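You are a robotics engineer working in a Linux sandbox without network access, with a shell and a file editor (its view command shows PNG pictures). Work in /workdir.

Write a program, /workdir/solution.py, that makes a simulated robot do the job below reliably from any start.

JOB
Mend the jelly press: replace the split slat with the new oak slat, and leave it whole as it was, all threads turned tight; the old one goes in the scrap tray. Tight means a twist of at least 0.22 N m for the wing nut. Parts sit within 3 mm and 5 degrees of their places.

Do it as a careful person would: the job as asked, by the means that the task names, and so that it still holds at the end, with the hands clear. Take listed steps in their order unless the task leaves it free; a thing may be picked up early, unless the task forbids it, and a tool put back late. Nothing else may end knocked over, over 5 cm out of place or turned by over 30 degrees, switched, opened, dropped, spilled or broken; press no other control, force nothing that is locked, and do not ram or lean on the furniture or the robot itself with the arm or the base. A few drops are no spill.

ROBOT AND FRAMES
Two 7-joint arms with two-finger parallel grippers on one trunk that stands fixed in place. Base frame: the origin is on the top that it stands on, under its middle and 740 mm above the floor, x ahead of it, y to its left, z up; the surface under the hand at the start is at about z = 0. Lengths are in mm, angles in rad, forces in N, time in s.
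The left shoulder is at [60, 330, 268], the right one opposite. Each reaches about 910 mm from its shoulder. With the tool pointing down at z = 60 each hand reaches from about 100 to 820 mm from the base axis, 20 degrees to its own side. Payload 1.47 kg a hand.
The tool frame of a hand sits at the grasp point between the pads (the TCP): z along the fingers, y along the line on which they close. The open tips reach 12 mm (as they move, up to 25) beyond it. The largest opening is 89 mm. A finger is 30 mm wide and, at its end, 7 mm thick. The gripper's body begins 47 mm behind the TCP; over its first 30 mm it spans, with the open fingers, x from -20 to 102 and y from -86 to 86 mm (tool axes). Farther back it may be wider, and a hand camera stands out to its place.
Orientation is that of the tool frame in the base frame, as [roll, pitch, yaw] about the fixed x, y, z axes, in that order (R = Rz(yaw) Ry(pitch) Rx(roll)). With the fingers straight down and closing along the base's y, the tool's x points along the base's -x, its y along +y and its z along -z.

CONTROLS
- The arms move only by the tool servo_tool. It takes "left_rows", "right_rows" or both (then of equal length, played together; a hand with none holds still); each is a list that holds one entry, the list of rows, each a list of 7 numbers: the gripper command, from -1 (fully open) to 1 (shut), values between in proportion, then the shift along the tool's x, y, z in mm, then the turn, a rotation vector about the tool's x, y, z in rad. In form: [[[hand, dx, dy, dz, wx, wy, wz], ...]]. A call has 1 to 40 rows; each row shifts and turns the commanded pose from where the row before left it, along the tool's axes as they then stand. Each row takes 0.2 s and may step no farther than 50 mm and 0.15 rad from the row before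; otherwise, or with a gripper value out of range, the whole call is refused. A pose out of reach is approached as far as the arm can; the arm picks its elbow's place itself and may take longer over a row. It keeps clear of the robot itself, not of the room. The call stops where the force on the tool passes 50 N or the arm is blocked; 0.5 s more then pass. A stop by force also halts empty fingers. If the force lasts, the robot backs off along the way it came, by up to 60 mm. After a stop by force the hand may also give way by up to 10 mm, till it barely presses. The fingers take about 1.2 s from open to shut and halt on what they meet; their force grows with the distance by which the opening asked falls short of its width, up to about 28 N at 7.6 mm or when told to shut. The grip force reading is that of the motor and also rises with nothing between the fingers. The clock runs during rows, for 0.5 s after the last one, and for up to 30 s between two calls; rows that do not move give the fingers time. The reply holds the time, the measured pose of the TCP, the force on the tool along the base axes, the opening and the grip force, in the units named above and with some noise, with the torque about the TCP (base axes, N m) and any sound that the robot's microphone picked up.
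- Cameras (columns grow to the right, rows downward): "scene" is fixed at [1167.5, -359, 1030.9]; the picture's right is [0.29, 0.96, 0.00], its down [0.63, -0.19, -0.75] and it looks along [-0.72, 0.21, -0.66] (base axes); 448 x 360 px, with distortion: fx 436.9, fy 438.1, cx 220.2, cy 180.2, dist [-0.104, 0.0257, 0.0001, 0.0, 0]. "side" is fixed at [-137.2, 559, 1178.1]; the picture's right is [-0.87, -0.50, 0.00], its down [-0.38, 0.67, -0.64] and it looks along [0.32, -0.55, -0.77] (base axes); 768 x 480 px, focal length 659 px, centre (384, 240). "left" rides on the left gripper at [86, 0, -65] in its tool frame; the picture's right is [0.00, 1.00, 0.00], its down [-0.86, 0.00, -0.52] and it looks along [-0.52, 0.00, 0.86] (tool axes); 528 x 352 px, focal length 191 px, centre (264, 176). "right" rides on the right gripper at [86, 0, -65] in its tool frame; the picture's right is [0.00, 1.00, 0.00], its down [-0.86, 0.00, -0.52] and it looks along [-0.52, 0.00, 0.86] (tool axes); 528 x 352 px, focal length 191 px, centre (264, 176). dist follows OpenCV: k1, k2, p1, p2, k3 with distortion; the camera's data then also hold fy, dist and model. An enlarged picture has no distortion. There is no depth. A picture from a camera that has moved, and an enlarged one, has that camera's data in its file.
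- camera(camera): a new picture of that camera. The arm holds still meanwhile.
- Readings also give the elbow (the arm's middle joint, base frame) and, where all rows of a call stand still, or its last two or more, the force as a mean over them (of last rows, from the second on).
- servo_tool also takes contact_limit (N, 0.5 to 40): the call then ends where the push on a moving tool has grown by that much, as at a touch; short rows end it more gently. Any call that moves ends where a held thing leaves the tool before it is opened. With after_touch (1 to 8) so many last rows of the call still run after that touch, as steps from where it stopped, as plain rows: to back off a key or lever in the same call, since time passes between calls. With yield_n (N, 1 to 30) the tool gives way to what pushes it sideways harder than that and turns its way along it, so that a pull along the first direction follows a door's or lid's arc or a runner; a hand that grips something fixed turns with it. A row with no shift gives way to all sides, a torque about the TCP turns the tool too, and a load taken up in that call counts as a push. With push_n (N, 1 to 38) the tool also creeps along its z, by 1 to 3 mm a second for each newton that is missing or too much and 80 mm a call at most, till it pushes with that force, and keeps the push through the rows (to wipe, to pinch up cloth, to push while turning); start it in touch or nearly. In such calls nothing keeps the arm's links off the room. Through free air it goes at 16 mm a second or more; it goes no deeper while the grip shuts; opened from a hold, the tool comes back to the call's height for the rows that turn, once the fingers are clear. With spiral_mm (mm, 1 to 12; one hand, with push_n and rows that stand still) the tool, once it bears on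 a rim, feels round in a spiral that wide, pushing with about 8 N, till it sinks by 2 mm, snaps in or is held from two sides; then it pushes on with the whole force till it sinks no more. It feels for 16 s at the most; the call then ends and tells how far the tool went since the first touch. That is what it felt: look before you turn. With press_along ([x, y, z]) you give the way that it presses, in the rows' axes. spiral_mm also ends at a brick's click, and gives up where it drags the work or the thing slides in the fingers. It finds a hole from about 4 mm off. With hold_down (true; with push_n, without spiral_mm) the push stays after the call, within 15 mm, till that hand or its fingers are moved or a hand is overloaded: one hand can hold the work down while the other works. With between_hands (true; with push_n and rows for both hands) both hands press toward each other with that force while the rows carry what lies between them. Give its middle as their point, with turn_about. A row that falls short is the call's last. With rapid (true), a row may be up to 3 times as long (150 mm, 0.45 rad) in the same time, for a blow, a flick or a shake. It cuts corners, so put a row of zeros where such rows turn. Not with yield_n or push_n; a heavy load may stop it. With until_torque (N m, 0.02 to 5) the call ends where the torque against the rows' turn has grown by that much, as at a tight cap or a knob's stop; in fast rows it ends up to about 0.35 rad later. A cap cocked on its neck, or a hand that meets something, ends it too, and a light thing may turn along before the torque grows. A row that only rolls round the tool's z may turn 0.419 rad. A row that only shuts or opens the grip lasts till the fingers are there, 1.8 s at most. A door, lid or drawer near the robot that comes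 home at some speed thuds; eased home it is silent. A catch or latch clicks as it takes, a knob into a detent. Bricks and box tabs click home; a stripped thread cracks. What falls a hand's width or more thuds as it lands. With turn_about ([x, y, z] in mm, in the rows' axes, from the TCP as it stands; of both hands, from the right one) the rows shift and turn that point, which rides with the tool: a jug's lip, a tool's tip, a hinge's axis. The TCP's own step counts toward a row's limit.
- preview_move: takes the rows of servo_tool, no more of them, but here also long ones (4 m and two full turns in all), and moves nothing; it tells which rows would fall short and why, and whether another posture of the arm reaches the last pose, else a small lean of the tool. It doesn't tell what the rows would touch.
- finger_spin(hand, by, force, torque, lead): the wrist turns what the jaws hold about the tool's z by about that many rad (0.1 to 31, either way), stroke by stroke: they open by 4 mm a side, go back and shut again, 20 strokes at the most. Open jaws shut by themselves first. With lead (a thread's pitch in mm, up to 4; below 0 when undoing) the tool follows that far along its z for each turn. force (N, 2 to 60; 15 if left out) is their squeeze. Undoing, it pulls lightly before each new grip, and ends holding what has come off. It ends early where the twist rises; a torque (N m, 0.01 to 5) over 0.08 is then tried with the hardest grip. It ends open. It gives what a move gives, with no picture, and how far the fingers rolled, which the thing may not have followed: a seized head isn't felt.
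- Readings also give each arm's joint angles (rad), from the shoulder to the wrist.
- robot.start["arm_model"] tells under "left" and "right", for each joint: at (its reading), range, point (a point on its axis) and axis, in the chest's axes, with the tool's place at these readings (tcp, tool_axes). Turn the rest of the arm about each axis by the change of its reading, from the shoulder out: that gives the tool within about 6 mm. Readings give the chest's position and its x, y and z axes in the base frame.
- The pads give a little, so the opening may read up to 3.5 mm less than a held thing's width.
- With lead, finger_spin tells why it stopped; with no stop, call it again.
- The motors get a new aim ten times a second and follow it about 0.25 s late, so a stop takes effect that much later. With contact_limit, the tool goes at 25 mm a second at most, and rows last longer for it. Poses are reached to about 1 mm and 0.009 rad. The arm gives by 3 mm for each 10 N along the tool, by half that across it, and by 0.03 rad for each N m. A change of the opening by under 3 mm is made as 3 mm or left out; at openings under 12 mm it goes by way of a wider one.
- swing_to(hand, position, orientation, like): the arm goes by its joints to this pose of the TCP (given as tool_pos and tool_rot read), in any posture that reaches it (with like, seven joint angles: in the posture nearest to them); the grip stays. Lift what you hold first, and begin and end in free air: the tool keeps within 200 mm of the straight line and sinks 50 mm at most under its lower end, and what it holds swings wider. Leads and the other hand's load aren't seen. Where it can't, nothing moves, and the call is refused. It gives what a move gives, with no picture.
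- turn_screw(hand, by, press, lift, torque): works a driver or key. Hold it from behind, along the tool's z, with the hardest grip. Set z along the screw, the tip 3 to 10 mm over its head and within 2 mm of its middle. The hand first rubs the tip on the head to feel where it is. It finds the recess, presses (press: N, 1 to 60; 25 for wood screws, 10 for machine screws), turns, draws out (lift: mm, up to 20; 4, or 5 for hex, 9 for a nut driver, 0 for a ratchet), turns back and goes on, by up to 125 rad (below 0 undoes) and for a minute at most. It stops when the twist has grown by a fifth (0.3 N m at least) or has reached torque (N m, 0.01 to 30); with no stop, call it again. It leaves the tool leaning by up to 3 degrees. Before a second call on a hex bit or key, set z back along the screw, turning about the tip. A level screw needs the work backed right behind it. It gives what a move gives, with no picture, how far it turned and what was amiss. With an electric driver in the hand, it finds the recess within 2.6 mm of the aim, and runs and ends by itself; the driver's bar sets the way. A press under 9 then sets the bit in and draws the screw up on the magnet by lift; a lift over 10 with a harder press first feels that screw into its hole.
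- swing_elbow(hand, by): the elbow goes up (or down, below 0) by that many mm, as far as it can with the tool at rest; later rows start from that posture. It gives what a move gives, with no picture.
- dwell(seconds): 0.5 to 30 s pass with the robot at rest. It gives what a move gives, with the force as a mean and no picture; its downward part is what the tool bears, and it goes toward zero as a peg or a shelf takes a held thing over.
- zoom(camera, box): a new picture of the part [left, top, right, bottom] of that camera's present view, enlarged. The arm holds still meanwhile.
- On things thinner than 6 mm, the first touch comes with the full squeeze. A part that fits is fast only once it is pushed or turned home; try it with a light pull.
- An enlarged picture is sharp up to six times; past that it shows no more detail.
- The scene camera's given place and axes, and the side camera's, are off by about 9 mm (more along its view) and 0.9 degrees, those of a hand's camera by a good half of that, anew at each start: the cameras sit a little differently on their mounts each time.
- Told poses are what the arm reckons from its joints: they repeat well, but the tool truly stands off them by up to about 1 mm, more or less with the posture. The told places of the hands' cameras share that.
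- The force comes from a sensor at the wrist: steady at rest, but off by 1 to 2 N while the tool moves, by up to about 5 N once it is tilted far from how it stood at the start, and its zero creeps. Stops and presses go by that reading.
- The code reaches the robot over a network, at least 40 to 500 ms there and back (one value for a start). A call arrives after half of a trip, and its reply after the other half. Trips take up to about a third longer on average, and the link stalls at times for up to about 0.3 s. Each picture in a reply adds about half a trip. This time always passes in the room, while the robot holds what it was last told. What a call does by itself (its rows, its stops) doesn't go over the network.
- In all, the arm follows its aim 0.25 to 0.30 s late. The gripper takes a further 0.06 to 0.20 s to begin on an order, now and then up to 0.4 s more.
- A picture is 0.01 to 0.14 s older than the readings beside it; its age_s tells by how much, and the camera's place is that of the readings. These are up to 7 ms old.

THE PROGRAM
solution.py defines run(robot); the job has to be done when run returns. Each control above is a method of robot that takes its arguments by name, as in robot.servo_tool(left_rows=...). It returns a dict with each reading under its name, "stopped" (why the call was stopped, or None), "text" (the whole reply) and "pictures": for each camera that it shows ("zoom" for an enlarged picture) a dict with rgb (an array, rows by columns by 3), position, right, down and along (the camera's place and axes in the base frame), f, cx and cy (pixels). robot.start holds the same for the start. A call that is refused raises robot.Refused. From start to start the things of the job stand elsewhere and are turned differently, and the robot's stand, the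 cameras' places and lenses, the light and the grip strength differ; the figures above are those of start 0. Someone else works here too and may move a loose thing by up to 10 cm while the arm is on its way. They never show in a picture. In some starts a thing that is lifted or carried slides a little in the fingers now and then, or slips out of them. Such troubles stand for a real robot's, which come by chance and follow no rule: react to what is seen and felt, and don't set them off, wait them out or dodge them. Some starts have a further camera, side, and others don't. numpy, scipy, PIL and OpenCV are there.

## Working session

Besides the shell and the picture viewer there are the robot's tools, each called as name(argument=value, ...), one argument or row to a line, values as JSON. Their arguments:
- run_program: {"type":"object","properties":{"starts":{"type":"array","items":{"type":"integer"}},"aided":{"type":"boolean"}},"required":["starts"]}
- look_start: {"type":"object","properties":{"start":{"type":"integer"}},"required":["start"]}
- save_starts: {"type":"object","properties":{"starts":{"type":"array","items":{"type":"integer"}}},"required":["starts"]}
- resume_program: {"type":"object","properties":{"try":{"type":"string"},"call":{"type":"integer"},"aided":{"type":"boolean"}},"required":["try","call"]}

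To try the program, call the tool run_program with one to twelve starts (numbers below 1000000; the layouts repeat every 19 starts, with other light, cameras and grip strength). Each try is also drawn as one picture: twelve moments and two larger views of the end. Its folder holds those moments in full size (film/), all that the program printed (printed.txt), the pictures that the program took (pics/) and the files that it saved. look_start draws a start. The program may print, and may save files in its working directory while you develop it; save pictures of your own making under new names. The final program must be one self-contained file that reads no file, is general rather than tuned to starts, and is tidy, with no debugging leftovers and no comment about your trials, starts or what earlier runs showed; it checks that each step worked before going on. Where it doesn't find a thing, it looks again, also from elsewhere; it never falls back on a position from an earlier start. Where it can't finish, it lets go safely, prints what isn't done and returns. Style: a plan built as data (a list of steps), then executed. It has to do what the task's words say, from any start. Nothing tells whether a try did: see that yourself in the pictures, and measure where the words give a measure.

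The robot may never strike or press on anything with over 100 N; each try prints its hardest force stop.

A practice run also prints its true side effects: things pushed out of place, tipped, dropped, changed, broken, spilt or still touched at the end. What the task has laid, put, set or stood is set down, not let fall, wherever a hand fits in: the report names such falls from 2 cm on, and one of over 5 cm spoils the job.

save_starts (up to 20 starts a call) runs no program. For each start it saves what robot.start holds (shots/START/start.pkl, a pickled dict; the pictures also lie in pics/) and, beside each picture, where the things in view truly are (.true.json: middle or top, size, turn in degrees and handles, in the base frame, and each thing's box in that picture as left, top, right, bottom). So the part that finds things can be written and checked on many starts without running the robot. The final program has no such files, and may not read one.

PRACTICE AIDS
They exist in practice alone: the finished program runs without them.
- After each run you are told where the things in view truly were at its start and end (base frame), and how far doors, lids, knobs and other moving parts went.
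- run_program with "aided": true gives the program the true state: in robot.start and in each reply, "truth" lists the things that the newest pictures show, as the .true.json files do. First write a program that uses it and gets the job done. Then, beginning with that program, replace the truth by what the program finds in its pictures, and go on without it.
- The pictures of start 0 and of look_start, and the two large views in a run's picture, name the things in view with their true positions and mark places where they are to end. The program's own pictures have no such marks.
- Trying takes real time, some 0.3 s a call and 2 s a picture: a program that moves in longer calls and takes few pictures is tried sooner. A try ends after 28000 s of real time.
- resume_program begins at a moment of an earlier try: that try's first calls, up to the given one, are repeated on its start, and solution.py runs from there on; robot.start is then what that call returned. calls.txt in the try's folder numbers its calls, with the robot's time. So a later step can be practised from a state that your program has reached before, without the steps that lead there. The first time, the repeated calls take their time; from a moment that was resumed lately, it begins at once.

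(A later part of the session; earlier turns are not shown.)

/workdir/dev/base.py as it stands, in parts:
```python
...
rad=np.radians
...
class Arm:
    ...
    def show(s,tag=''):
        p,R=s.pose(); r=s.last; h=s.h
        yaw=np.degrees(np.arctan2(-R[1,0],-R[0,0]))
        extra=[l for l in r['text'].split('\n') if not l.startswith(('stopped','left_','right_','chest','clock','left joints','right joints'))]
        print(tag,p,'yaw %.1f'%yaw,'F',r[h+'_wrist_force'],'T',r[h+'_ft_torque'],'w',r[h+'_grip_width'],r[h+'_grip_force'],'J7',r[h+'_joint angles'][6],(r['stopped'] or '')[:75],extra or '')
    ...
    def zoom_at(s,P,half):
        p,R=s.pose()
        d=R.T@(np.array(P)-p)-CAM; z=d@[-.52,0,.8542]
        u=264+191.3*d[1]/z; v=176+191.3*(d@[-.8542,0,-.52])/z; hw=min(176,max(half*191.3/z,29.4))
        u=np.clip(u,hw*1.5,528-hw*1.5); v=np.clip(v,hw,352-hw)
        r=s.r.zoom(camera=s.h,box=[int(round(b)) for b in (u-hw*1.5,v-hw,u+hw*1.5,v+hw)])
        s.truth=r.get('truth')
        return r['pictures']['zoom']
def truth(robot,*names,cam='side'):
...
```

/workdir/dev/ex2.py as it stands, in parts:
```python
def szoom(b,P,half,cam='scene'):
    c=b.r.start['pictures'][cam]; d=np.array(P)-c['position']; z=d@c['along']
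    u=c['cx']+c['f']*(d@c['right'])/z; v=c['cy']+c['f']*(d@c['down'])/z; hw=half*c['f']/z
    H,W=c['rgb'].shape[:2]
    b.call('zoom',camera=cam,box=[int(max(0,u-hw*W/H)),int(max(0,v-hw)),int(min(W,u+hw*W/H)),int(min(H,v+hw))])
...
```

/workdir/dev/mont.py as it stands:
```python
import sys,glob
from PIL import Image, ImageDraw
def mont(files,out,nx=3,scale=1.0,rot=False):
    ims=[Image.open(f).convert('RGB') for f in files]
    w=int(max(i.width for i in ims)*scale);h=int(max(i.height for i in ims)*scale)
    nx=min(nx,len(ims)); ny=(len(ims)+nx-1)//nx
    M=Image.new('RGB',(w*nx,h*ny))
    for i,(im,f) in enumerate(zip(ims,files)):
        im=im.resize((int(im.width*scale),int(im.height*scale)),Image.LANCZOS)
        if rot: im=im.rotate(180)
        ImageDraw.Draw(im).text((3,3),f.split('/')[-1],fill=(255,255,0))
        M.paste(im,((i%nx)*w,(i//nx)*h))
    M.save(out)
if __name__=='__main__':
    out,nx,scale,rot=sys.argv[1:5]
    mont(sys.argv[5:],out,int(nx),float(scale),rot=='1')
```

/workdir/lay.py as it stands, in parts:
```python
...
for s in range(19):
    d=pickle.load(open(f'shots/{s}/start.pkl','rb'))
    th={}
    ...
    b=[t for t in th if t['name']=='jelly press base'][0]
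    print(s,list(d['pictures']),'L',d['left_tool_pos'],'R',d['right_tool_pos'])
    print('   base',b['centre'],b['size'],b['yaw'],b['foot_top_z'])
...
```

View /workdir/pics/a.png

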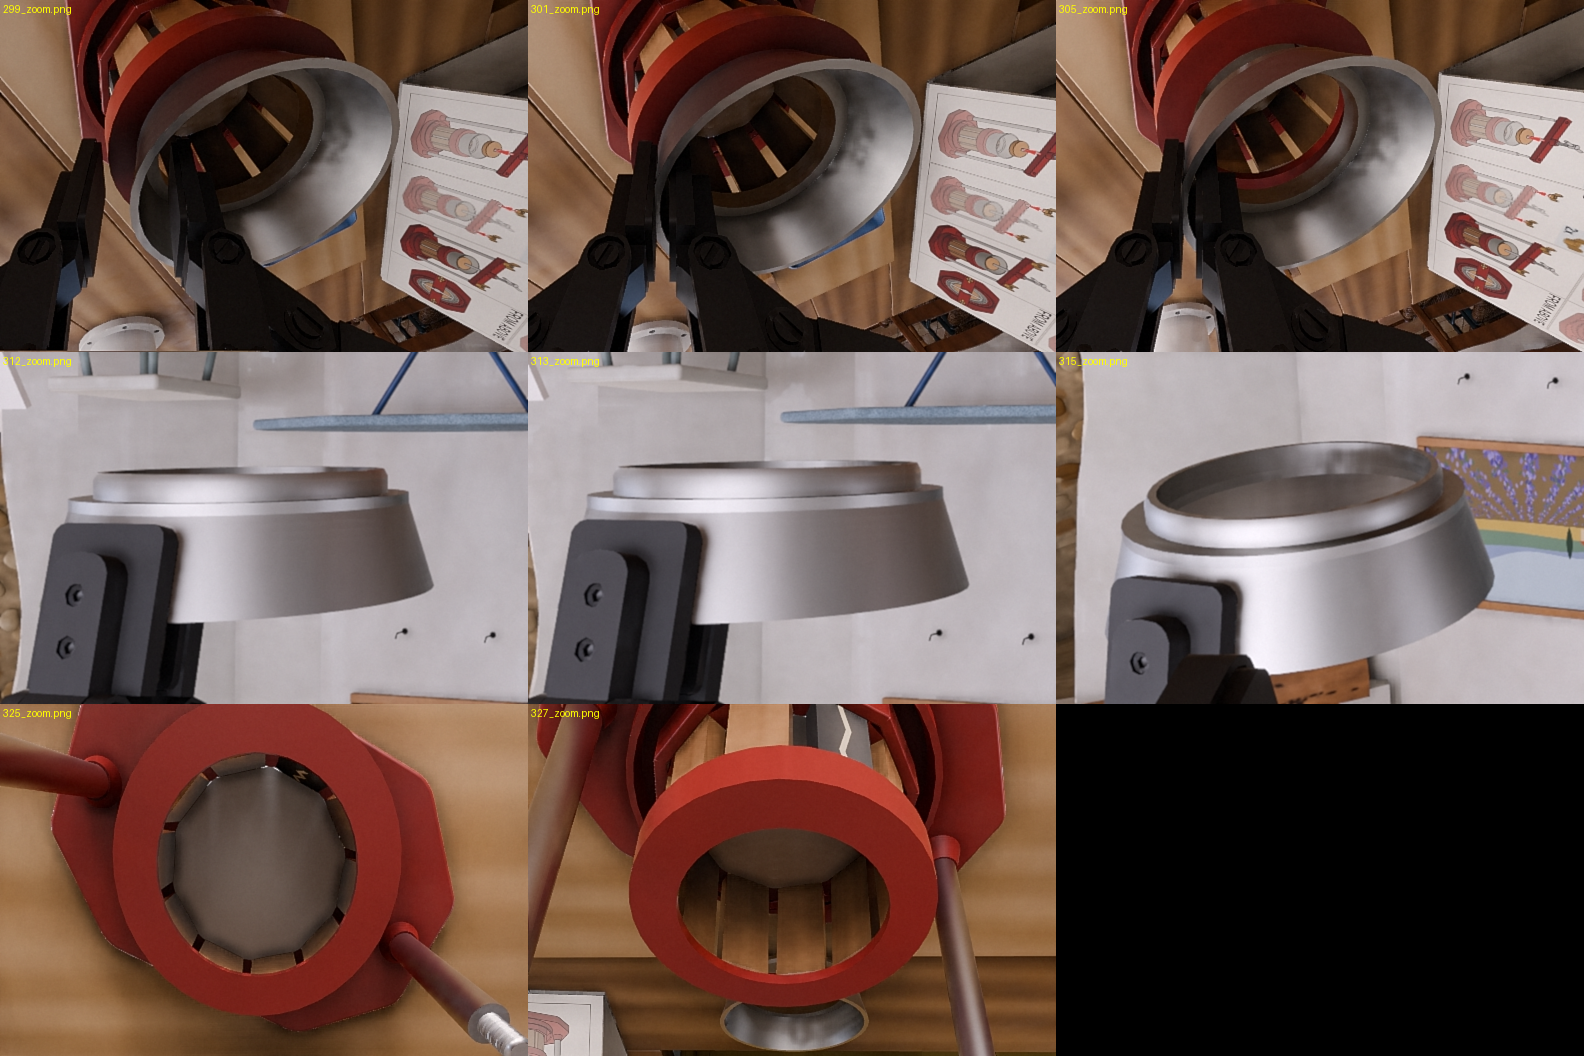

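View /workdir/pics/b.png

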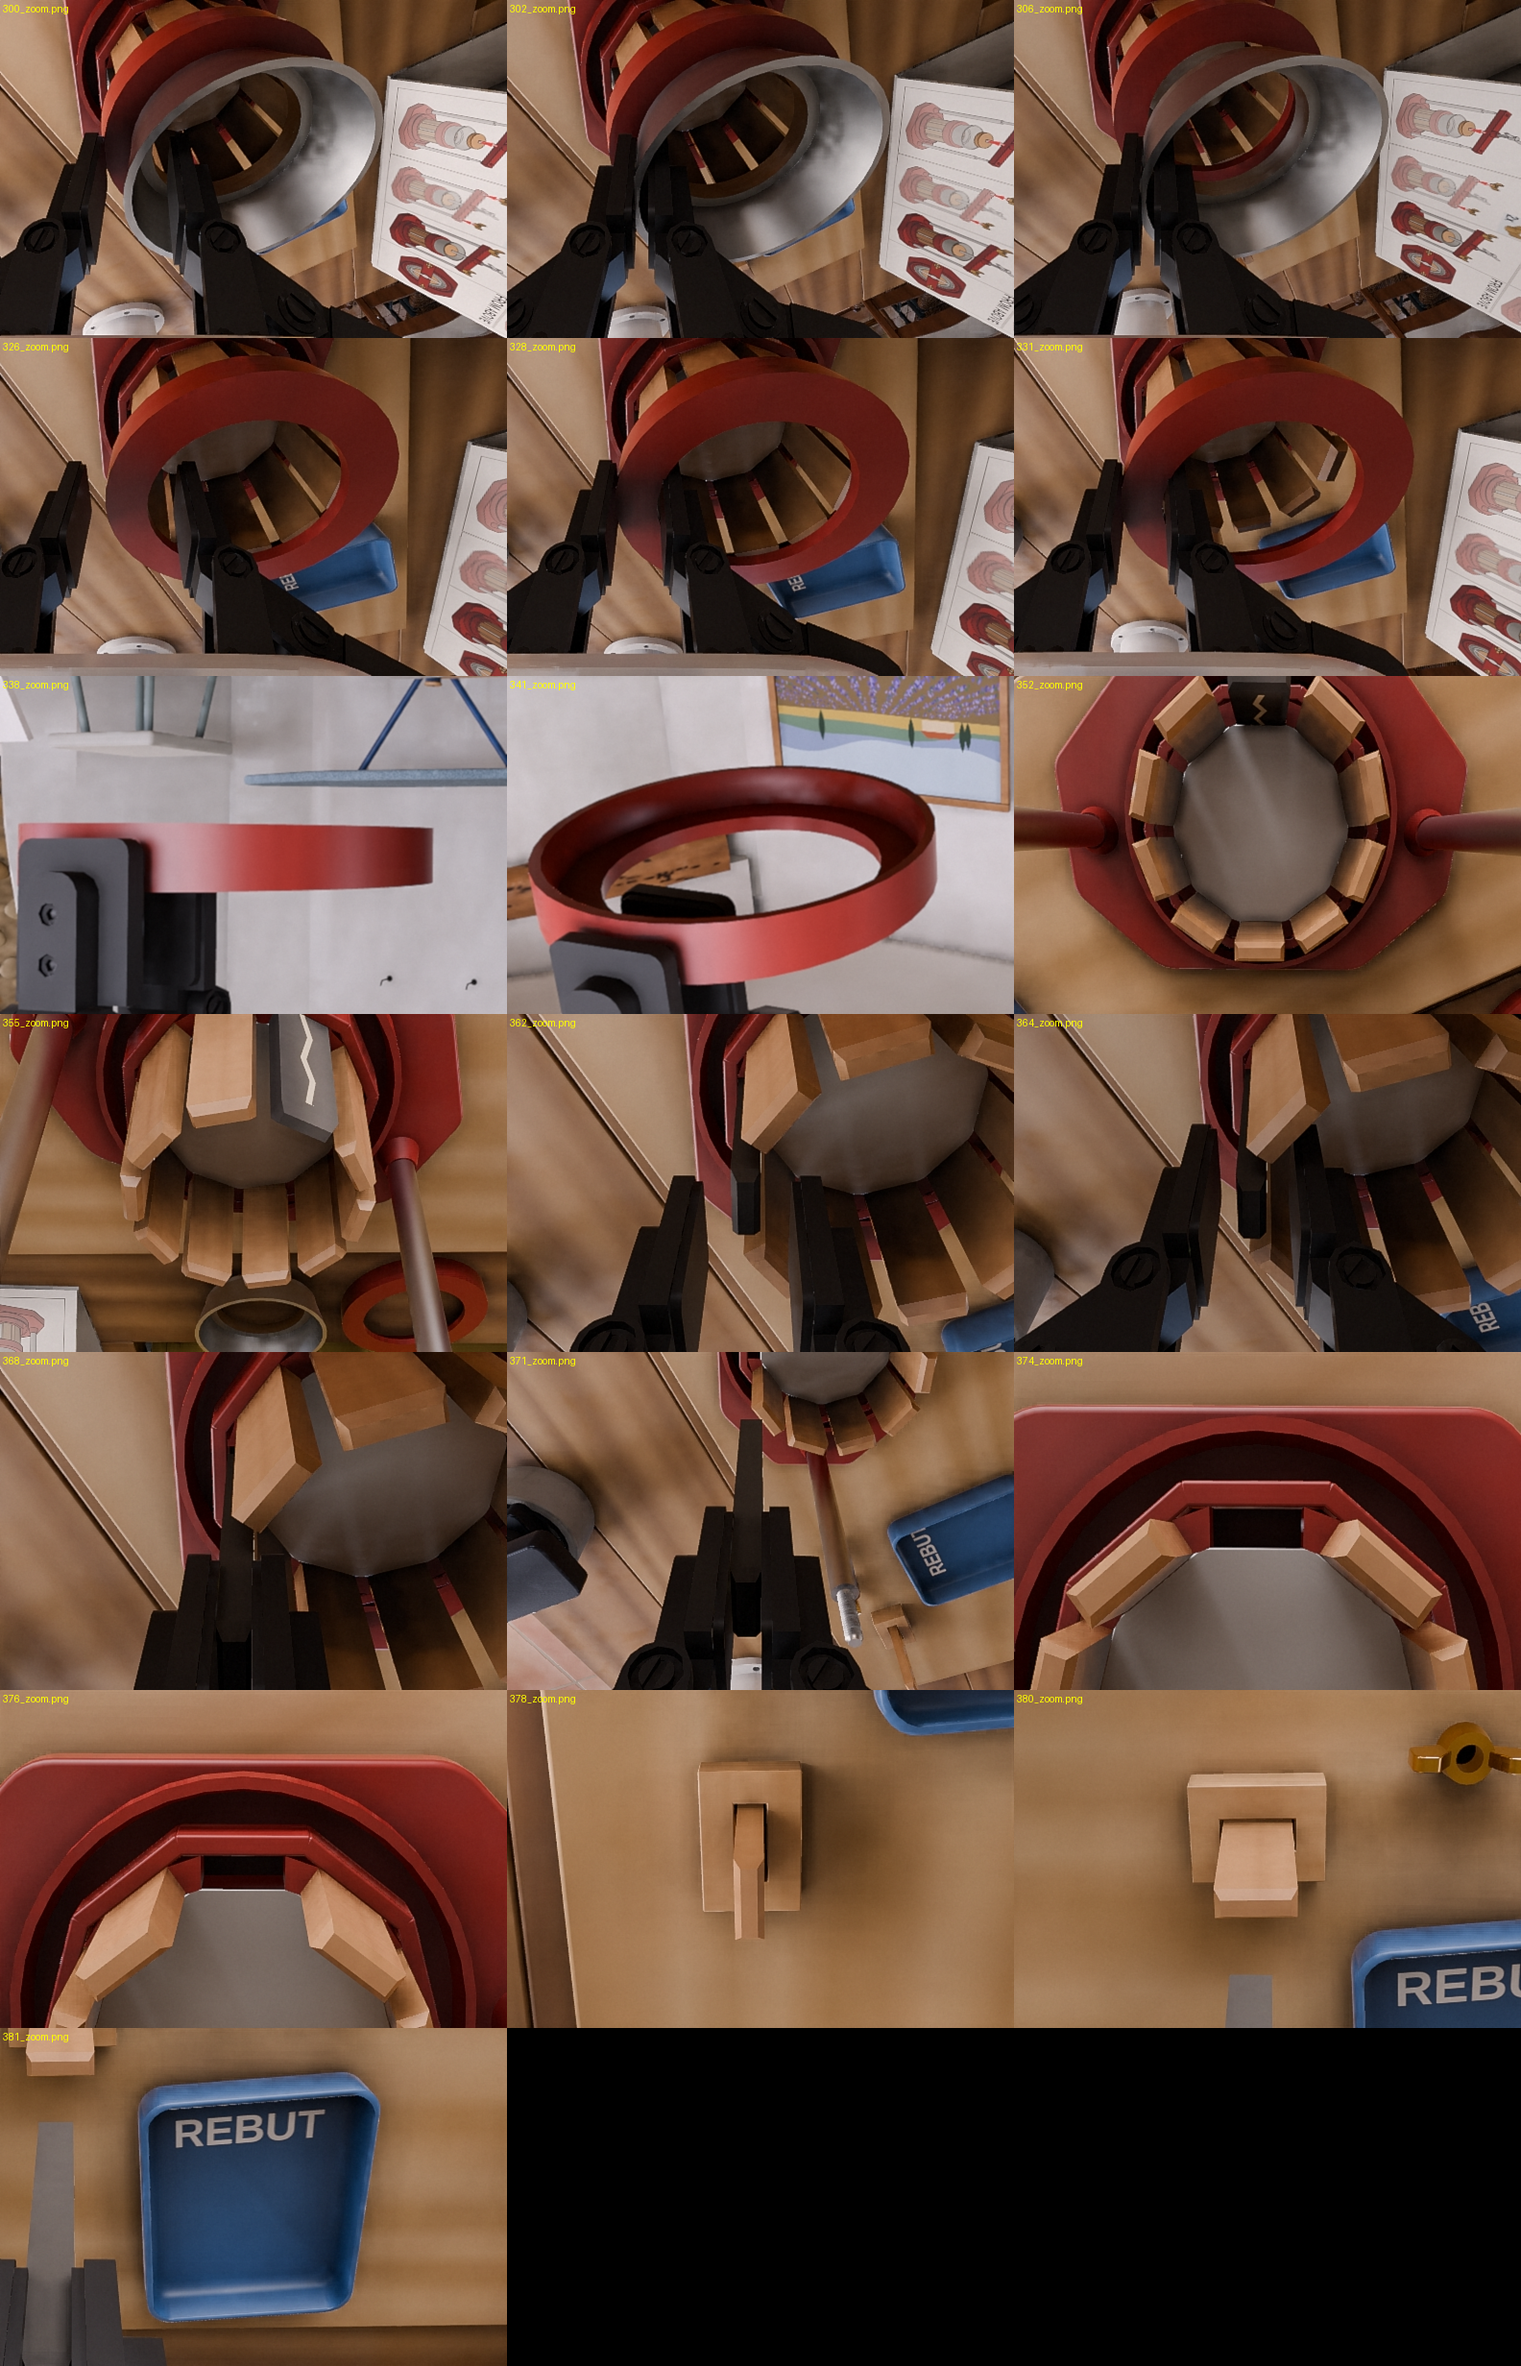

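```bash
cd /workdir; cat > dev/ortho.py <<'E'
import pickle,numpy as np,cv2
out=[]
for s in range(19):
    d=pickle.load(open(f'shots/{s}/start.pkl','rb'))
    X,Y=np.meshgrid(np.arange(750,-150,-3.),np.arange(600,-700,-3.),indexing='ij')
    P=np.stack([X,Y,X*0],-1)
    acc=np.zeros(X.shape+(3,),np.uint8)
    for c in ['scene','left','right']:
        p=d['pictures'][c]; q=P-p['position']; z=q@p['along']
        u=p['cx']+p['f']*(q@p['right'])/z; v=p['cy']+p['f']*(q@p['down'])/z
        im=np.asarray(p['rgb']); h,w=im.shape[:2]
        ok=(z>0)&(u>0)&(u<w-1)&(v>0)&(v<(h-1 if c=='scene' else 205))
        if c=='right': ok&=(Y<(d['left_tool_pos'][1]+d['right_tool_pos'][1])/2+100)
        acc[ok]=cv2.remap(im,u.astype('f4'),v.astype('f4'),cv2.INTER_LINEAR)[ok]
    for x in range(0,700,200): acc[int((750-x)/3),::4]=255
    for y in range(-600,600,200): acc[::4,int((600-y)/3)]=255
    cv2.putText(acc,str(s),(3,20),0,.7,(255,255,0),2)
    out.append(acc)
out.append(out[0]*0)
cv2.imwrite('pics/a.png',np.vstack([np.hstack(out[i:i+4]) for i in range(0,20,4)])[...,::-1])
E
python dev/ortho.py
```

```text
(no output)
```

View /workdir/pics/a.png

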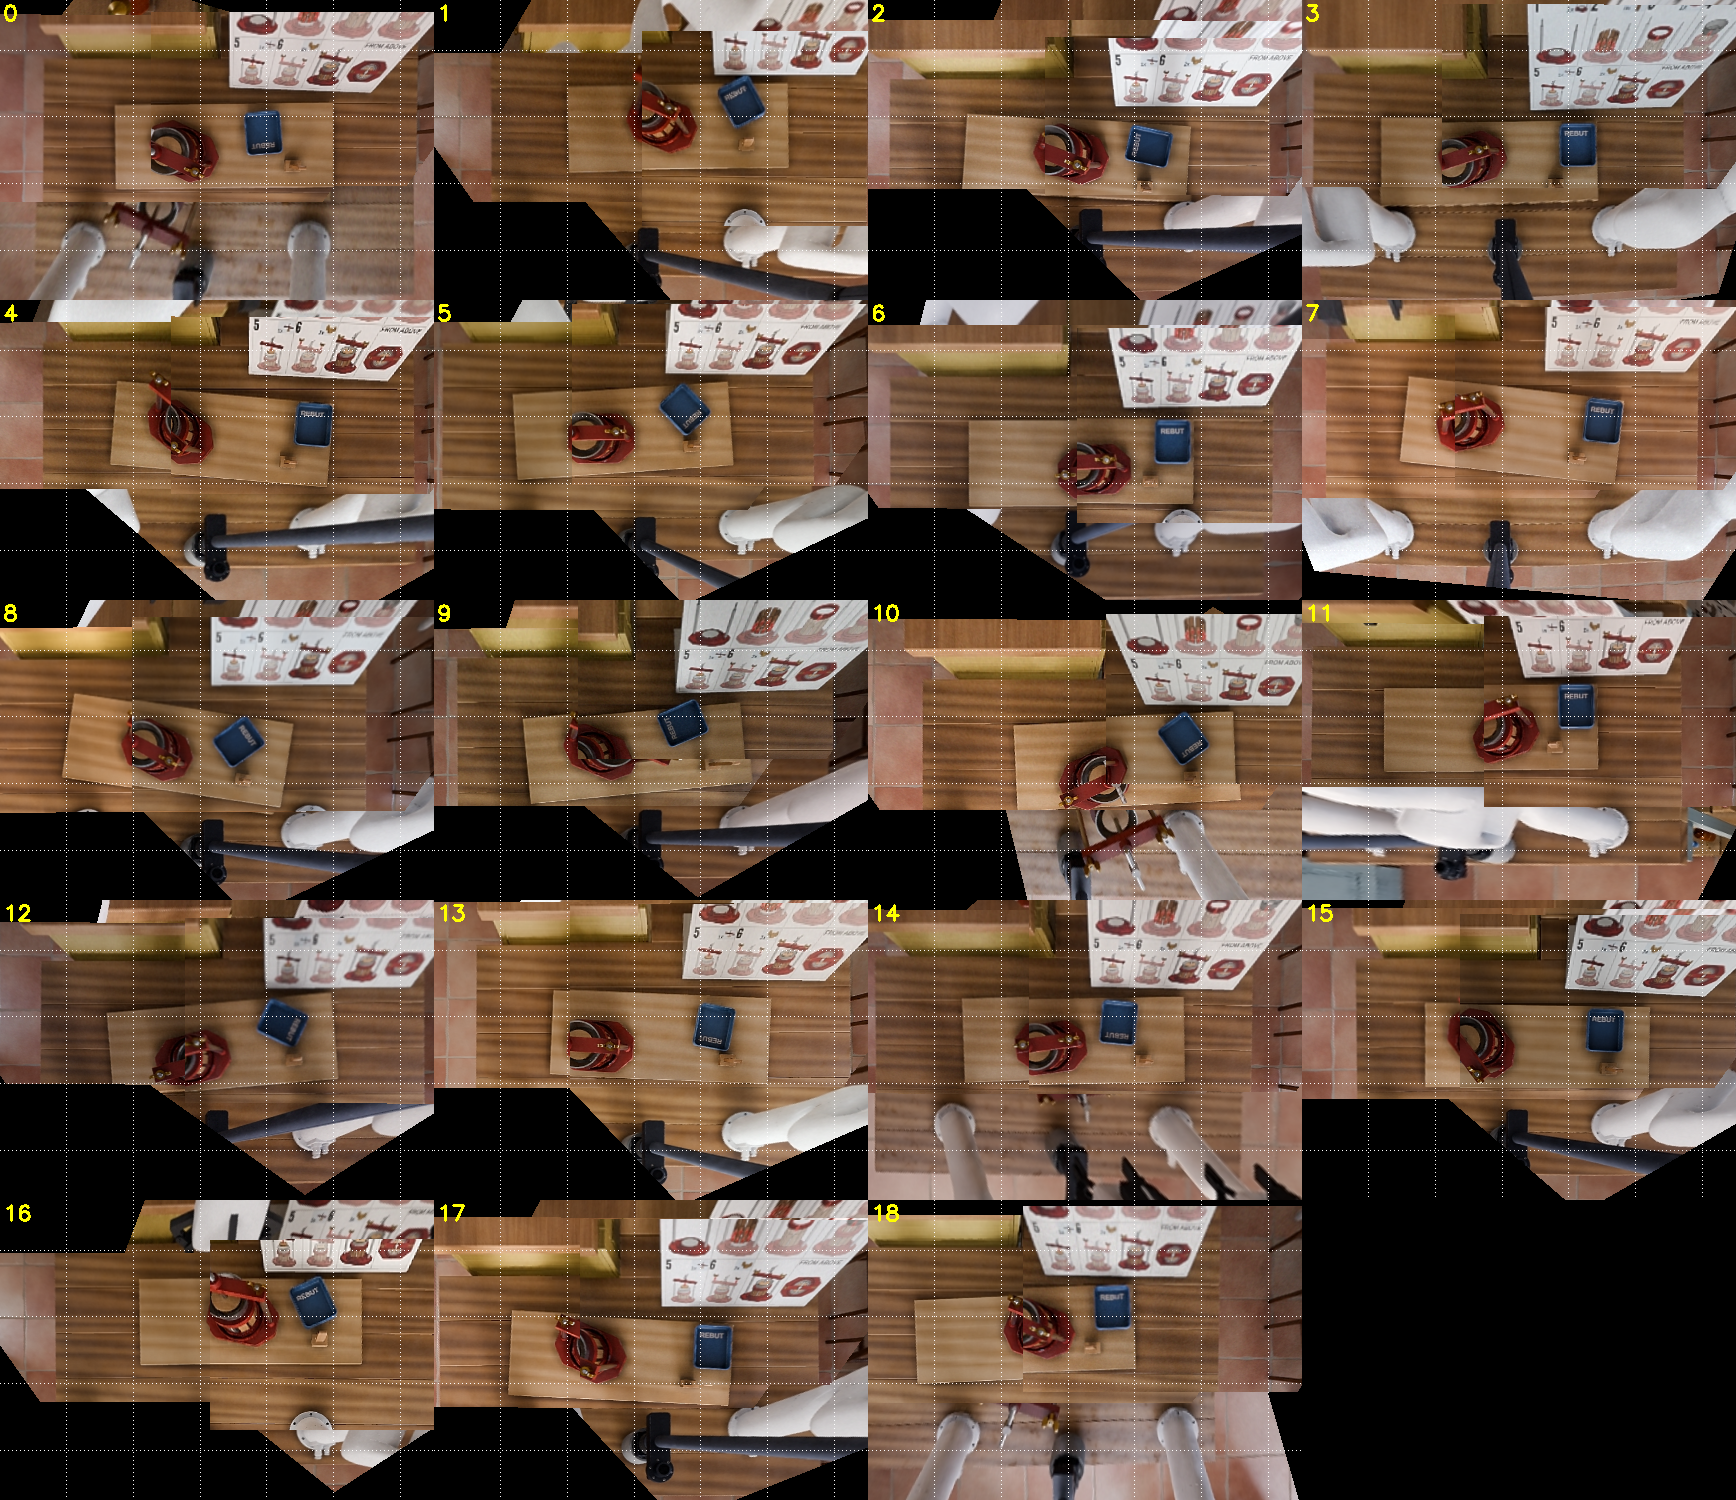

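```bash
mkdir -p /workdir/src; cd /workdir; cat > src/a_head.py <<'E'
"""Mend the jelly press: take it apart, swap the split slat for the new one, build it up again.

The right arm does the work. Parts are found by fitting their edges to pictures from the hand
camera, whose mount is first calibrated on the press. Lengths are in mm, angles in rad.
"""
import itertools
from collections import namedtuple

import cv2
import numpy as np
from scipy.spatial.transform import Rotation

deg = np.radians
UP = np.array([0.0, 0.0, 1.0])


class Trouble(Exception):
    """A step did not go as planned."""


# ---------------------------------------------------------------- poses (4 x 4 matrices)

def shift(x=0.0, y=0.0, z=0.0):
    pose = np.eye(4)
    pose[:3, 3] = x, y, z
    return pose


def turn(x=0.0, y=0.0, z=0.0):
    pose = np.eye(4)
    pose[:3, :3] = Rotation.from_rotvec([x, y, z]).as_matrix()
    return pose


def standing(x, y, z, yaw=0.0):
    return shift(x, y, z) @ turn(z=yaw)


def inverse(pose):
    return np.linalg.inv(pose)


def moved(pose, points):
    return np.asarray(points, float) @ pose[:3, :3].T + pose[:3, 3]


def rotvec(pose):
    return Rotation.from_matrix(pose[:3, :3]).as_rotvec()


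def yaw_of(pose):
    return np.arctan2(pose[1, 0], pose[0, 0])


def tilt_of(pose):
    return np.arccos(np.clip(pose[2, 2], -1, 1))


def wrap(angle, period=2 * np.pi):
    return (angle + period / 2) % period - period / 2


def unit(vectors):
    return vectors / np.maximum(np.linalg.norm(vectors, axis=-1, keepdims=True), 1e-12)


def span(first, second):
    """Level distance between two poses."""
    return np.linalg.norm(first[:2, 3] - second[:2, 3])


E
cat > src/b_shape.py <<'E'
# ---------------------------------------------------------------- shapes
# A solid is a closed stack of rings of points, shaped (rings, points, 3).

def lathe(*profile, sides=36, x=0.0):
    """The solid swept by a closed (radius, height) profile about an upright axis."""
    angle = (np.arange(sides) + 0.5) * 2 * np.pi / sides
    return np.array([np.c_[x + r * np.cos(angle), r * np.sin(angle), np.full(sides, z)]
                     for r, z in profile])


def rod(radius, low, high, sides=24, x=0.0):
    return lathe((0, low), (radius, low), (radius, high), (0, high), sides=sides, x=x)


def loft(*layers):
    """The solid through (outline, height) layers, from the bottom up."""
    rings = [np.c_[outline, np.full(len(outline), z)] for outline, z in layers]
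    caps = [np.tile(ring.mean(0), (len(ring), 1)) for ring in (rings[0], rings[-1])]
    return np.array([caps[0], *rings, caps[1]])


def oblong(half_x, half_y, x=0.0, y=0.0):
    return np.array([[1, -1], [1, 1], [-1, 1], [-1, -1]]) * [half_x, half_y] + [x, y]


def block(half_x, half_y, low, high, x=0.0, y=0.0):
    outline = oblong(half_x, half_y, x, y)
    return loft((outline, low), (outline, high))


def rounded(half_x, half_y, radius, z):
    """One ring: an oblong with round corners."""
    ring = [[cx + radius * np.cos(a), cy + radius * np.sin(a), z]
            for k, (cx, cy) in enumerate(oblong(half_x - radius, half_y - radius))
            for a in (k - 1 + np.linspace(0, 1, 5)) * np.pi / 2]
    return np.array(ring)


class Shape:
    """A thing's triangles, and points along those of its edges that can show in a picture.

    The plain solids hide what lies behind them, but their own edges are not looked for.
    """

    def __init__(self, solids, plain=(), spacing=3.0):
        triangles, edges = [], [np.empty((0, 12))]
        for index, rings in enumerate([*solids, *plain]):
            beside, above = np.roll(rings, -1, 1), np.roll(rings, -1, 0)
            across = np.roll(beside, -1, 0)
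            normal = unit(np.cross(across - rings, above - beside))
            triangles += [np.stack(corners, 2).reshape(-1, 3, 3)
                          for corners in ((rings, beside, across), (rings, across, above))]
            if index < len(solids):
                edges += [np.concatenate([rings, end, normal, np.roll(normal, 1, axis)], 2).reshape(-1, 12)
                          for end, axis in ((beside, 0), (above, 1))]
        triangles = np.concatenate(triangles)
        area = np.cross(triangles[:, 1] - triangles[:, 0], triangles[:, 2] - triangles[:, 0])
        self.triangles = triangles[np.linalg.norm(area, axis=1) > 1e-6]
        start, end, left, right = np.split(np.concatenate(edges), 4, axis=1)
        length = np.linalg.norm(end - start, axis=1)
        bend = np.sum(left * right, 1)
        real = (length > 0.3) & (bend < 0.9995) & (np.linalg.norm(left, axis=1) * np.linalg.norm(right, axis=1) > 0.5)
        count = np.where(real, np.maximum(1, np.round(length / spacing)), 0).astype(int)
        edge = np.repeat(np.arange(len(count)), count)
        share = (np.arange(len(edge)) - (np.cumsum(count) - count)[edge] + 0.5) / count[edge]
        self.points = start[edge] + (end - start)[edge] * share[:, None]
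        self.along = unit(end - start)[edge]
        self.left, self.right, self.sharp = left[edge], right[edge], bend[edge] < 0.87

    def edges_seen(self, pose, eye, others=()):
        """Indices of the edge points in view from eye; others are (shape, pose) that may hide them."""
        sight = unit(moved(inverse(pose), eye) - self.points)
        left, right = np.sum(self.left * sight, 1), np.sum(self.right * sight, 1)
        index = np.flatnonzero((left * right < 0) | (self.sharp & (left > 0) & (right > 0)))
        return index[in_sight(moved(pose, self.points[index]), eye, [(self, pose), *others])]


def in_sight(points, eye, things):
    """Which of the points none of the (shape, pose) things hides from eye."""
    rays = points - eye
    rays = (rays * (1 - 0.8 / np.linalg.norm(rays, axis=1, keepdims=True))).T.astype(np.float32)
    clear = np.ones(len(points), bool)
    for shape, pose in things:
        corners = moved(pose, shape.triangles) - eye
        corners = corners[np.linalg.det(corners) < -1.0]
        weights = np.linalg.inv(corners).transpose(2, 0, 1).astype(np.float32) @ rays[:, clear]
        clear[clear] = ~((weights.min(0) > -1e-5) & (weights.sum(0) > 1)).any(0)
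    return clear


E
cat > src/d_vision.py <<'E'
# ---------------------------------------------------------------- vision

class Picture:
    """A picture, its camera's pose as told, and the things known to stand in its way."""

    def __init__(self, data, mount, blockers=()):
        self.rgb = np.asarray(data["rgb"], np.float32)
        self.told = shift(*data["position"])
        self.told[:3, :3] = Rotation.from_matrix(np.c_[data["right"], data["down"], data["along"]]).as_matrix()
        self.camera = self.told @ mount
        self.focal, self.centre = data["f"], np.array([data["cx"], data["cy"]]) - 0.5
        self.size = np.array(self.rgb.shape[1::-1])
        self.blockers = list(blockers)
        smooth = cv2.GaussianBlur(self.rgb, (0, 0), 0.8)
        self.slopes = [cv2.Sobel(smooth, -1, 1 - axis, axis, scale=1 / 8) for axis in (0, 1)]
        self.faint = max(1.2, 2.0 * float(np.median(np.linalg.norm(self.slopes[0], axis=2))))
        self._edge_maps = {}

    @property
    def eye(self):
        return self.camera[:3, 3]

    def project(self, points):
        local = (points - self.eye) @ self.camera[:3, :3]
        return self.centre + self.focal * local[..., :2] / np.maximum(local[..., 2:], 1.0)

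    def shows(self, pixels, margin=3):
        return ((pixels >= margin) & (pixels <= self.size - 1 - margin)).all(-1)

    def scale_at(self, point):
        """Pixels for each mm across the line of sight."""
        return self.focal / max((point - self.eye) @ self.camera[:3, 2], 20.0)

    @staticmethod
    def read(image, pixels):
        return cv2.remap(image, pixels.astype(np.float32), None, cv2.INTER_LINEAR, borderMode=cv2.BORDER_REPLICATE)

    def outline(self, shape, pose, others=()):
        """Indices of the shape's edge points that this picture should show."""
        index = shape.edges_seen(pose, self.eye, [*self.blockers, *others])
        points = moved(pose, shape.points[index])
        end_on = np.abs(np.sum(unit(points - self.eye) * (shape.along[index] @ pose[:3, :3].T), 1)) > 0.97
        return index[self.shows(self.project(points)) & ~end_on]

    def trace(self, shape, pose, index):
        """Those edge points in space and in the picture, and the edges' normals in the picture."""
        points = moved(pose, shape.points[index])
        pixels = self.project(points)
        along = unit(self.project(moved(pose, shape.points[index] + 0.1 * shape.along[index])) - pixels)
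        return points, pixels, along[:, ::-1] * [-1, 1]

    def edges_near(self, pixels, normals, reach):
        """Offset along each normal to the likeliest edge within reach, and its weight (0 for none)."""
        steps = np.arange(-np.ceil(reach) - 1, np.ceil(reach) + 1.1, 0.5)
        places = pixels[:, None] + normals[:, None] * steps[:, None]
        dx, dy = (self.read(slope, places) for slope in self.slopes)
        nx, ny = normals[:, 0, None, None], normals[:, 1, None, None]
        across = np.linalg.norm(dx * nx + dy * ny, axis=2)
        lengthwise = np.linalg.norm(dy * nx - dx * ny, axis=2)
        before, here, after = across[:, :-2], across[:, 1:-1], across[:, 2:]
        peak = (here >= before) & (here > after) & (here > self.faint) & (here > 2 * lengthwise[:, 1:-1])
        offset = steps[1:-1] + 0.25 * (after - before) / np.maximum(2 * here - before - after, 1e-6)
        weight = np.where(peak & (np.abs(offset) <= reach), here / (here + 3 * self.faint), 0)
        best = np.argmax(weight * np.exp(-2 * (np.clip(offset / reach, -1, 1)) ** 2), 1)
        rows = np.arange(len(pixels))
        return np.where(weight[rows, best] > 0, offset[rows, best], 0), weight[rows, best]

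    def edge_map(self, slack):
        """For eight directions, how much more edge runs that way within slack pixels than other ways."""
        slack = int(round(slack))
        if slack not in self._edge_maps:
            dx, dy = self.slopes
            xx, yy, xy = (np.sum(a * b, 2) for a, b in ((dx, dx), (dy, dy), (dx, dy)))
            power, direction = xx + yy, np.arctan2(2 * xy, xx - yy)
            strength = power / (power + (2.5 * self.faint) ** 2)
            disc = cv2.getStructuringElement(cv2.MORPH_ELLIPSE, (2 * slack + 1,) * 2)
            maps = np.array([cv2.GaussianBlur(
                cv2.dilate(strength * np.maximum(np.cos(direction - k * np.pi / 4), 0) ** 2, disc),
                (0, 0), 0.4 + 0.4 * slack) for k in range(8)], np.float32)
            self._edge_maps[slack] = maps - 0.8 * maps.mean(0)
        return self._edge_maps[slack]


Fit = namedtuple("Fit", "pose share count")
ON_LEVEL = (20, 20, 1e-3, 1e-5, 1e-5, 0.3)
NEARLY_LEVEL = (20, 20, 1.0, 0.01, 0.01, 0.3)
FREE = (20, 20, 20, 0.3, 0.3, 0.3)
MOUNT_PLAY = (5, 5, 5, 0.01, 0.01, 0.01)


def edge_equations(picture, shape, pose, index, reach):
    """Edge offsets in mm, their weights, and their slopes by the thing's pose and by the camera's."""
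    points, pixels, normals = picture.trace(shape, pose, index)
    scale = picture.scale_at(points.mean(0))
    reach = max(reach * scale, 1.5)
    offset, weight = picture.edges_near(pixels, normals, reach)
    local = moved(inverse(picture.camera), points)
    slope = np.c_[normals, -np.sum(normals * local[:, :2], 1) / local[:, 2]] * picture.focal / local[:, 2:] / scale
    in_space = slope @ picture.camera[:3, :3].T
    by_pose = np.c_[in_space, np.cross(points - pose[:3, 3], in_space)]
    by_camera = -np.c_[slope, np.cross(local, slope)]
    return offset / scale, weight / (1 + (3 * offset / reach) ** 2) / 0.5 ** 2, by_pose, by_camera


def adjust(pictures, things, plays, reaches, others=(), calibrate=False):
    """Move the (shape, pose) things, each within its play, till their edges lie on the pictures' edges.

    With calibrate the camera's mount is adjusted as well. Returns the poses and the mount.
    """
    poses = [pose for _, pose in things]
    mount = inverse(pictures[0].told) @ pictures[0].camera
    stiffness = 1 / np.concatenate([*plays, MOUNT_PLAY if calibrate else [1e-9] * 6]) ** 2
    total = np.zeros(len(stiffness))
    for stage, reach in enumerate(reaches):
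        if stage % 2 == 0:
            placed = [(shape, pose) for (shape, _), pose in zip(things, poses)]
            seen = [(picture, k, picture.outline(*placed[k], [*placed[:k], *placed[k + 1:], *others]))
                    for picture in pictures for k in range(len(things))]
        for _ in range(3):
            normal, gradient = np.diag(stiffness), -stiffness * total
            for picture, k, index in seen:
                if len(index):
                    offset, weight, *slopes = edge_equations(picture, things[k][0], poses[k], index, reach)
                    slopes, columns = np.hstack(slopes), np.r_[6 * k:6 * k + 6, -6:0]
                    normal[np.ix_(columns, columns)] += (slopes.T * weight) @ slopes
                    gradient[columns] += slopes.T @ (weight * offset)
            step = np.linalg.solve(normal, gradient)
            total += step
            for k, change in enumerate(step[:-6].reshape(-1, 6)):
                origin = poses[k][:3, 3]
                poses[k] = shift(*(origin + change[:3])) @ turn(*change[3:]) @ shift(*-origin) @ poses[k]
            if calibrate:
                mount = mount @ shift(*step[-6:-3]) @ turn(*step[-3:])
                for picture in pictures:
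                    picture.camera = picture.told @ mount
    return poses, mount


def judge(pictures, shape, pose, others=()):
    """The share of the shape's visible edge points that lie on an edge in the pictures."""
    hits = count = 0
    for picture in pictures:
        index = picture.outline(shape, pose, others)
        if len(index):
            points, pixels, normals = picture.trace(shape, pose, index)
            reach = max(0.4 * picture.scale_at(points.mean(0)), 1.0)
            hits += np.count_nonzero(picture.edges_near(pixels, normals, reach)[1])
            count += len(index)
    return Fit(pose, hits / (count + 10), count)


def refine(pictures, shape, pose, play, others=(), reaches=(2.5, 1.5, 0.8, 0.5)):
    return judge(pictures, shape, adjust(pictures, [(shape, pose)], [play], reaches, others)[0][0], others)


def scan(pictures, shape, poses, offsets, step, others=(), keep=3):
    """The few best of all the poses moved by all the offsets, judged by edges within half a step."""
    found = []
    for pose in poses:
        score, count = np.zeros(len(offsets)), 0
        for picture in pictures:
            index = picture.outline(shape, pose, others)
            index = index[np.linspace(0, len(index) - 1, min(len(index), 160)).astype(int)]
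            if len(index):
                points, _, normals = picture.trace(shape, pose, index)
                way = np.round(np.arctan2(normals[:, 1], normals[:, 0]) * 8 / np.pi).astype(int) % 8
                pixels = np.round(picture.project(points + offsets[:, None])).astype(int)
                inside = picture.shows(pixels, 0)
                pixels[~inside] = 0
                edges = picture.edge_map(0.4 * step * picture.scale_at(pose[:3, 3]))
                score += np.sum(edges[way, pixels[..., 1], pixels[..., 0]] * inside, 1)
                count += len(index)
        for _ in range(min(keep, 2)):
            best = int(np.argmax(score))
            found.append((score[best] / (count + 20), shift(*offsets[best]) @ pose))
            score[np.linalg.norm(offsets - offsets[best], axis=1) < 2.1 * step] = -np.inf
    return [pose for _, pose in sorted(found, key=lambda entry: -entry[0])[:keep]]


def disc_offsets(radius, step):
    line = np.arange(-(radius // step), radius // step + 1) * step
    grid = np.array([(x, y, 0.0) for x in line for y in line])
    return grid[np.linalg.norm(grid, axis=1) <= radius + 1e-6]


E
cat > src/c_parts.py <<'E'
# ---------------------------------------------------------------- the parts
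# Each part's origin is the middle of its underside; x runs along its length.

BOARD_TOP = 12.0
POST_X = 87.0
STUD_TOP = 193.0


def octagon(half_x, half_y, end, side):
    return np.array([[half_x, -end], [half_x, end], [side, half_y], [-side, half_y],
                     [-half_x, end], [-half_x, -end], [-side, -half_y], [side, -half_y]])


def decagon(*profile):
    return moved(turn(z=np.pi / 10), lathe(*[(r / np.cos(np.pi / 10), z) for r, z in profile], sides=10))


def wing(side):
    outline = np.array(WING)
    return moved(turn(z=side) @ turn(x=np.pi / 2), loft((outline, -2.2), (outline, 2.2)))


E
cat > dev/lib.py <<'E'
import glob,json,pickle,os,time,numpy as np,cv2
np.set_printoptions(precision=2,suppress=True,linewidth=200)
for _f in sorted(glob.glob('/workdir/src/[a-y]_*.py')): exec(compile(open(_f).read(),_f,'exec'))
def load(run,n,mount=np.eye(4),blockers=()):
    f=glob.glob(f'/workdir/runs/{run}*/pics/{n:03d}_*.png')[0]
    d=json.load(open(f[:-4]+'.json')); d['rgb']=cv2.imread(f)[...,::-1]
    p=Picture(d,mount,blockers); p.name=f'{run}/{n}'; return p
def draw(p,things,others=(),k=2,crop=None):
    im=cv2.resize(np.clip(p.rgb,0,255).astype(np.uint8),None,fx=k,fy=k,interpolation=cv2.INTER_CUBIC)
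    for i,(s,T) in enumerate(things):
        idx=p.outline(s,T,[*things[:i],*things[i+1:],*others])
        if not len(idx): continue
        pts,px,nr=p.trace(s,T,idx); w=p.edges_near(px,nr,max(.4*p.scale_at(pts.mean(0)),1))[1]
        for q,ww in zip(px,w): cv2.circle(im,tuple(np.round(((q+.5)*k-.5)*16).astype(int)),18,(0,255,0) if ww else (0,200,255),-1,cv2.LINE_AA,4)
    cv2.putText(im,getattr(p,'name',''),(3,15),0,.5,(255,255,0),1)
    return im
def sheet(ims,nx,out='pics/a.png'):
    ims=list(ims)
    while len(ims)%nx: ims.append(ims[0]*0)
    cv2.imwrite('/workdir/'+out,np.vstack([np.hstack(ims[i:i+nx]) for i in range(0,len(ims),nx)])[...,::-1])
def pp(T): return '%s yaw %.2f tilt %.2f'%(T[:3,3],np.degrees(yaw_of(T)),np.degrees(tilt_of(T)))
E
python dev/mont.py pics/a.png 3 1 0 runs/007_start0/pics/*zoom.png runs/010_start0/pics/{423,425,492}_zoom.png runs/012_start0/pics/{045,048}_zoom.png; ls runs/002_start0/pics runs/003_start0/pics runs/004_start0/pics | grep png | tr '\n' ' '
```

```text
000_left.png 000_right.png 000_scene.png 000_side.png 001_zoom.png 004_zoom.png 008_zoom.png 011_zoom.png 016_zoom.png 017_zoom.png 018_zoom.png 000_left.png 000_right.png 000_scene.png 000_side.png 006_zoom.png 008_zoom.png 012_zoom.png 015_zoom.png 019_zoom.png 021_zoom.png 030_zoom.png 032_zoom.png 035_right.png 037_right.png 039_right.png 042_right.png 044_right.png 046_right.png 049_right.png 000_left.png 000_right.png 000_scene.png 000_side.png 010_zoom.png 013_zoom.png 026_zoom.png 033_zoom.png 034_side.png 037_zoom.png 038_side.png 
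```

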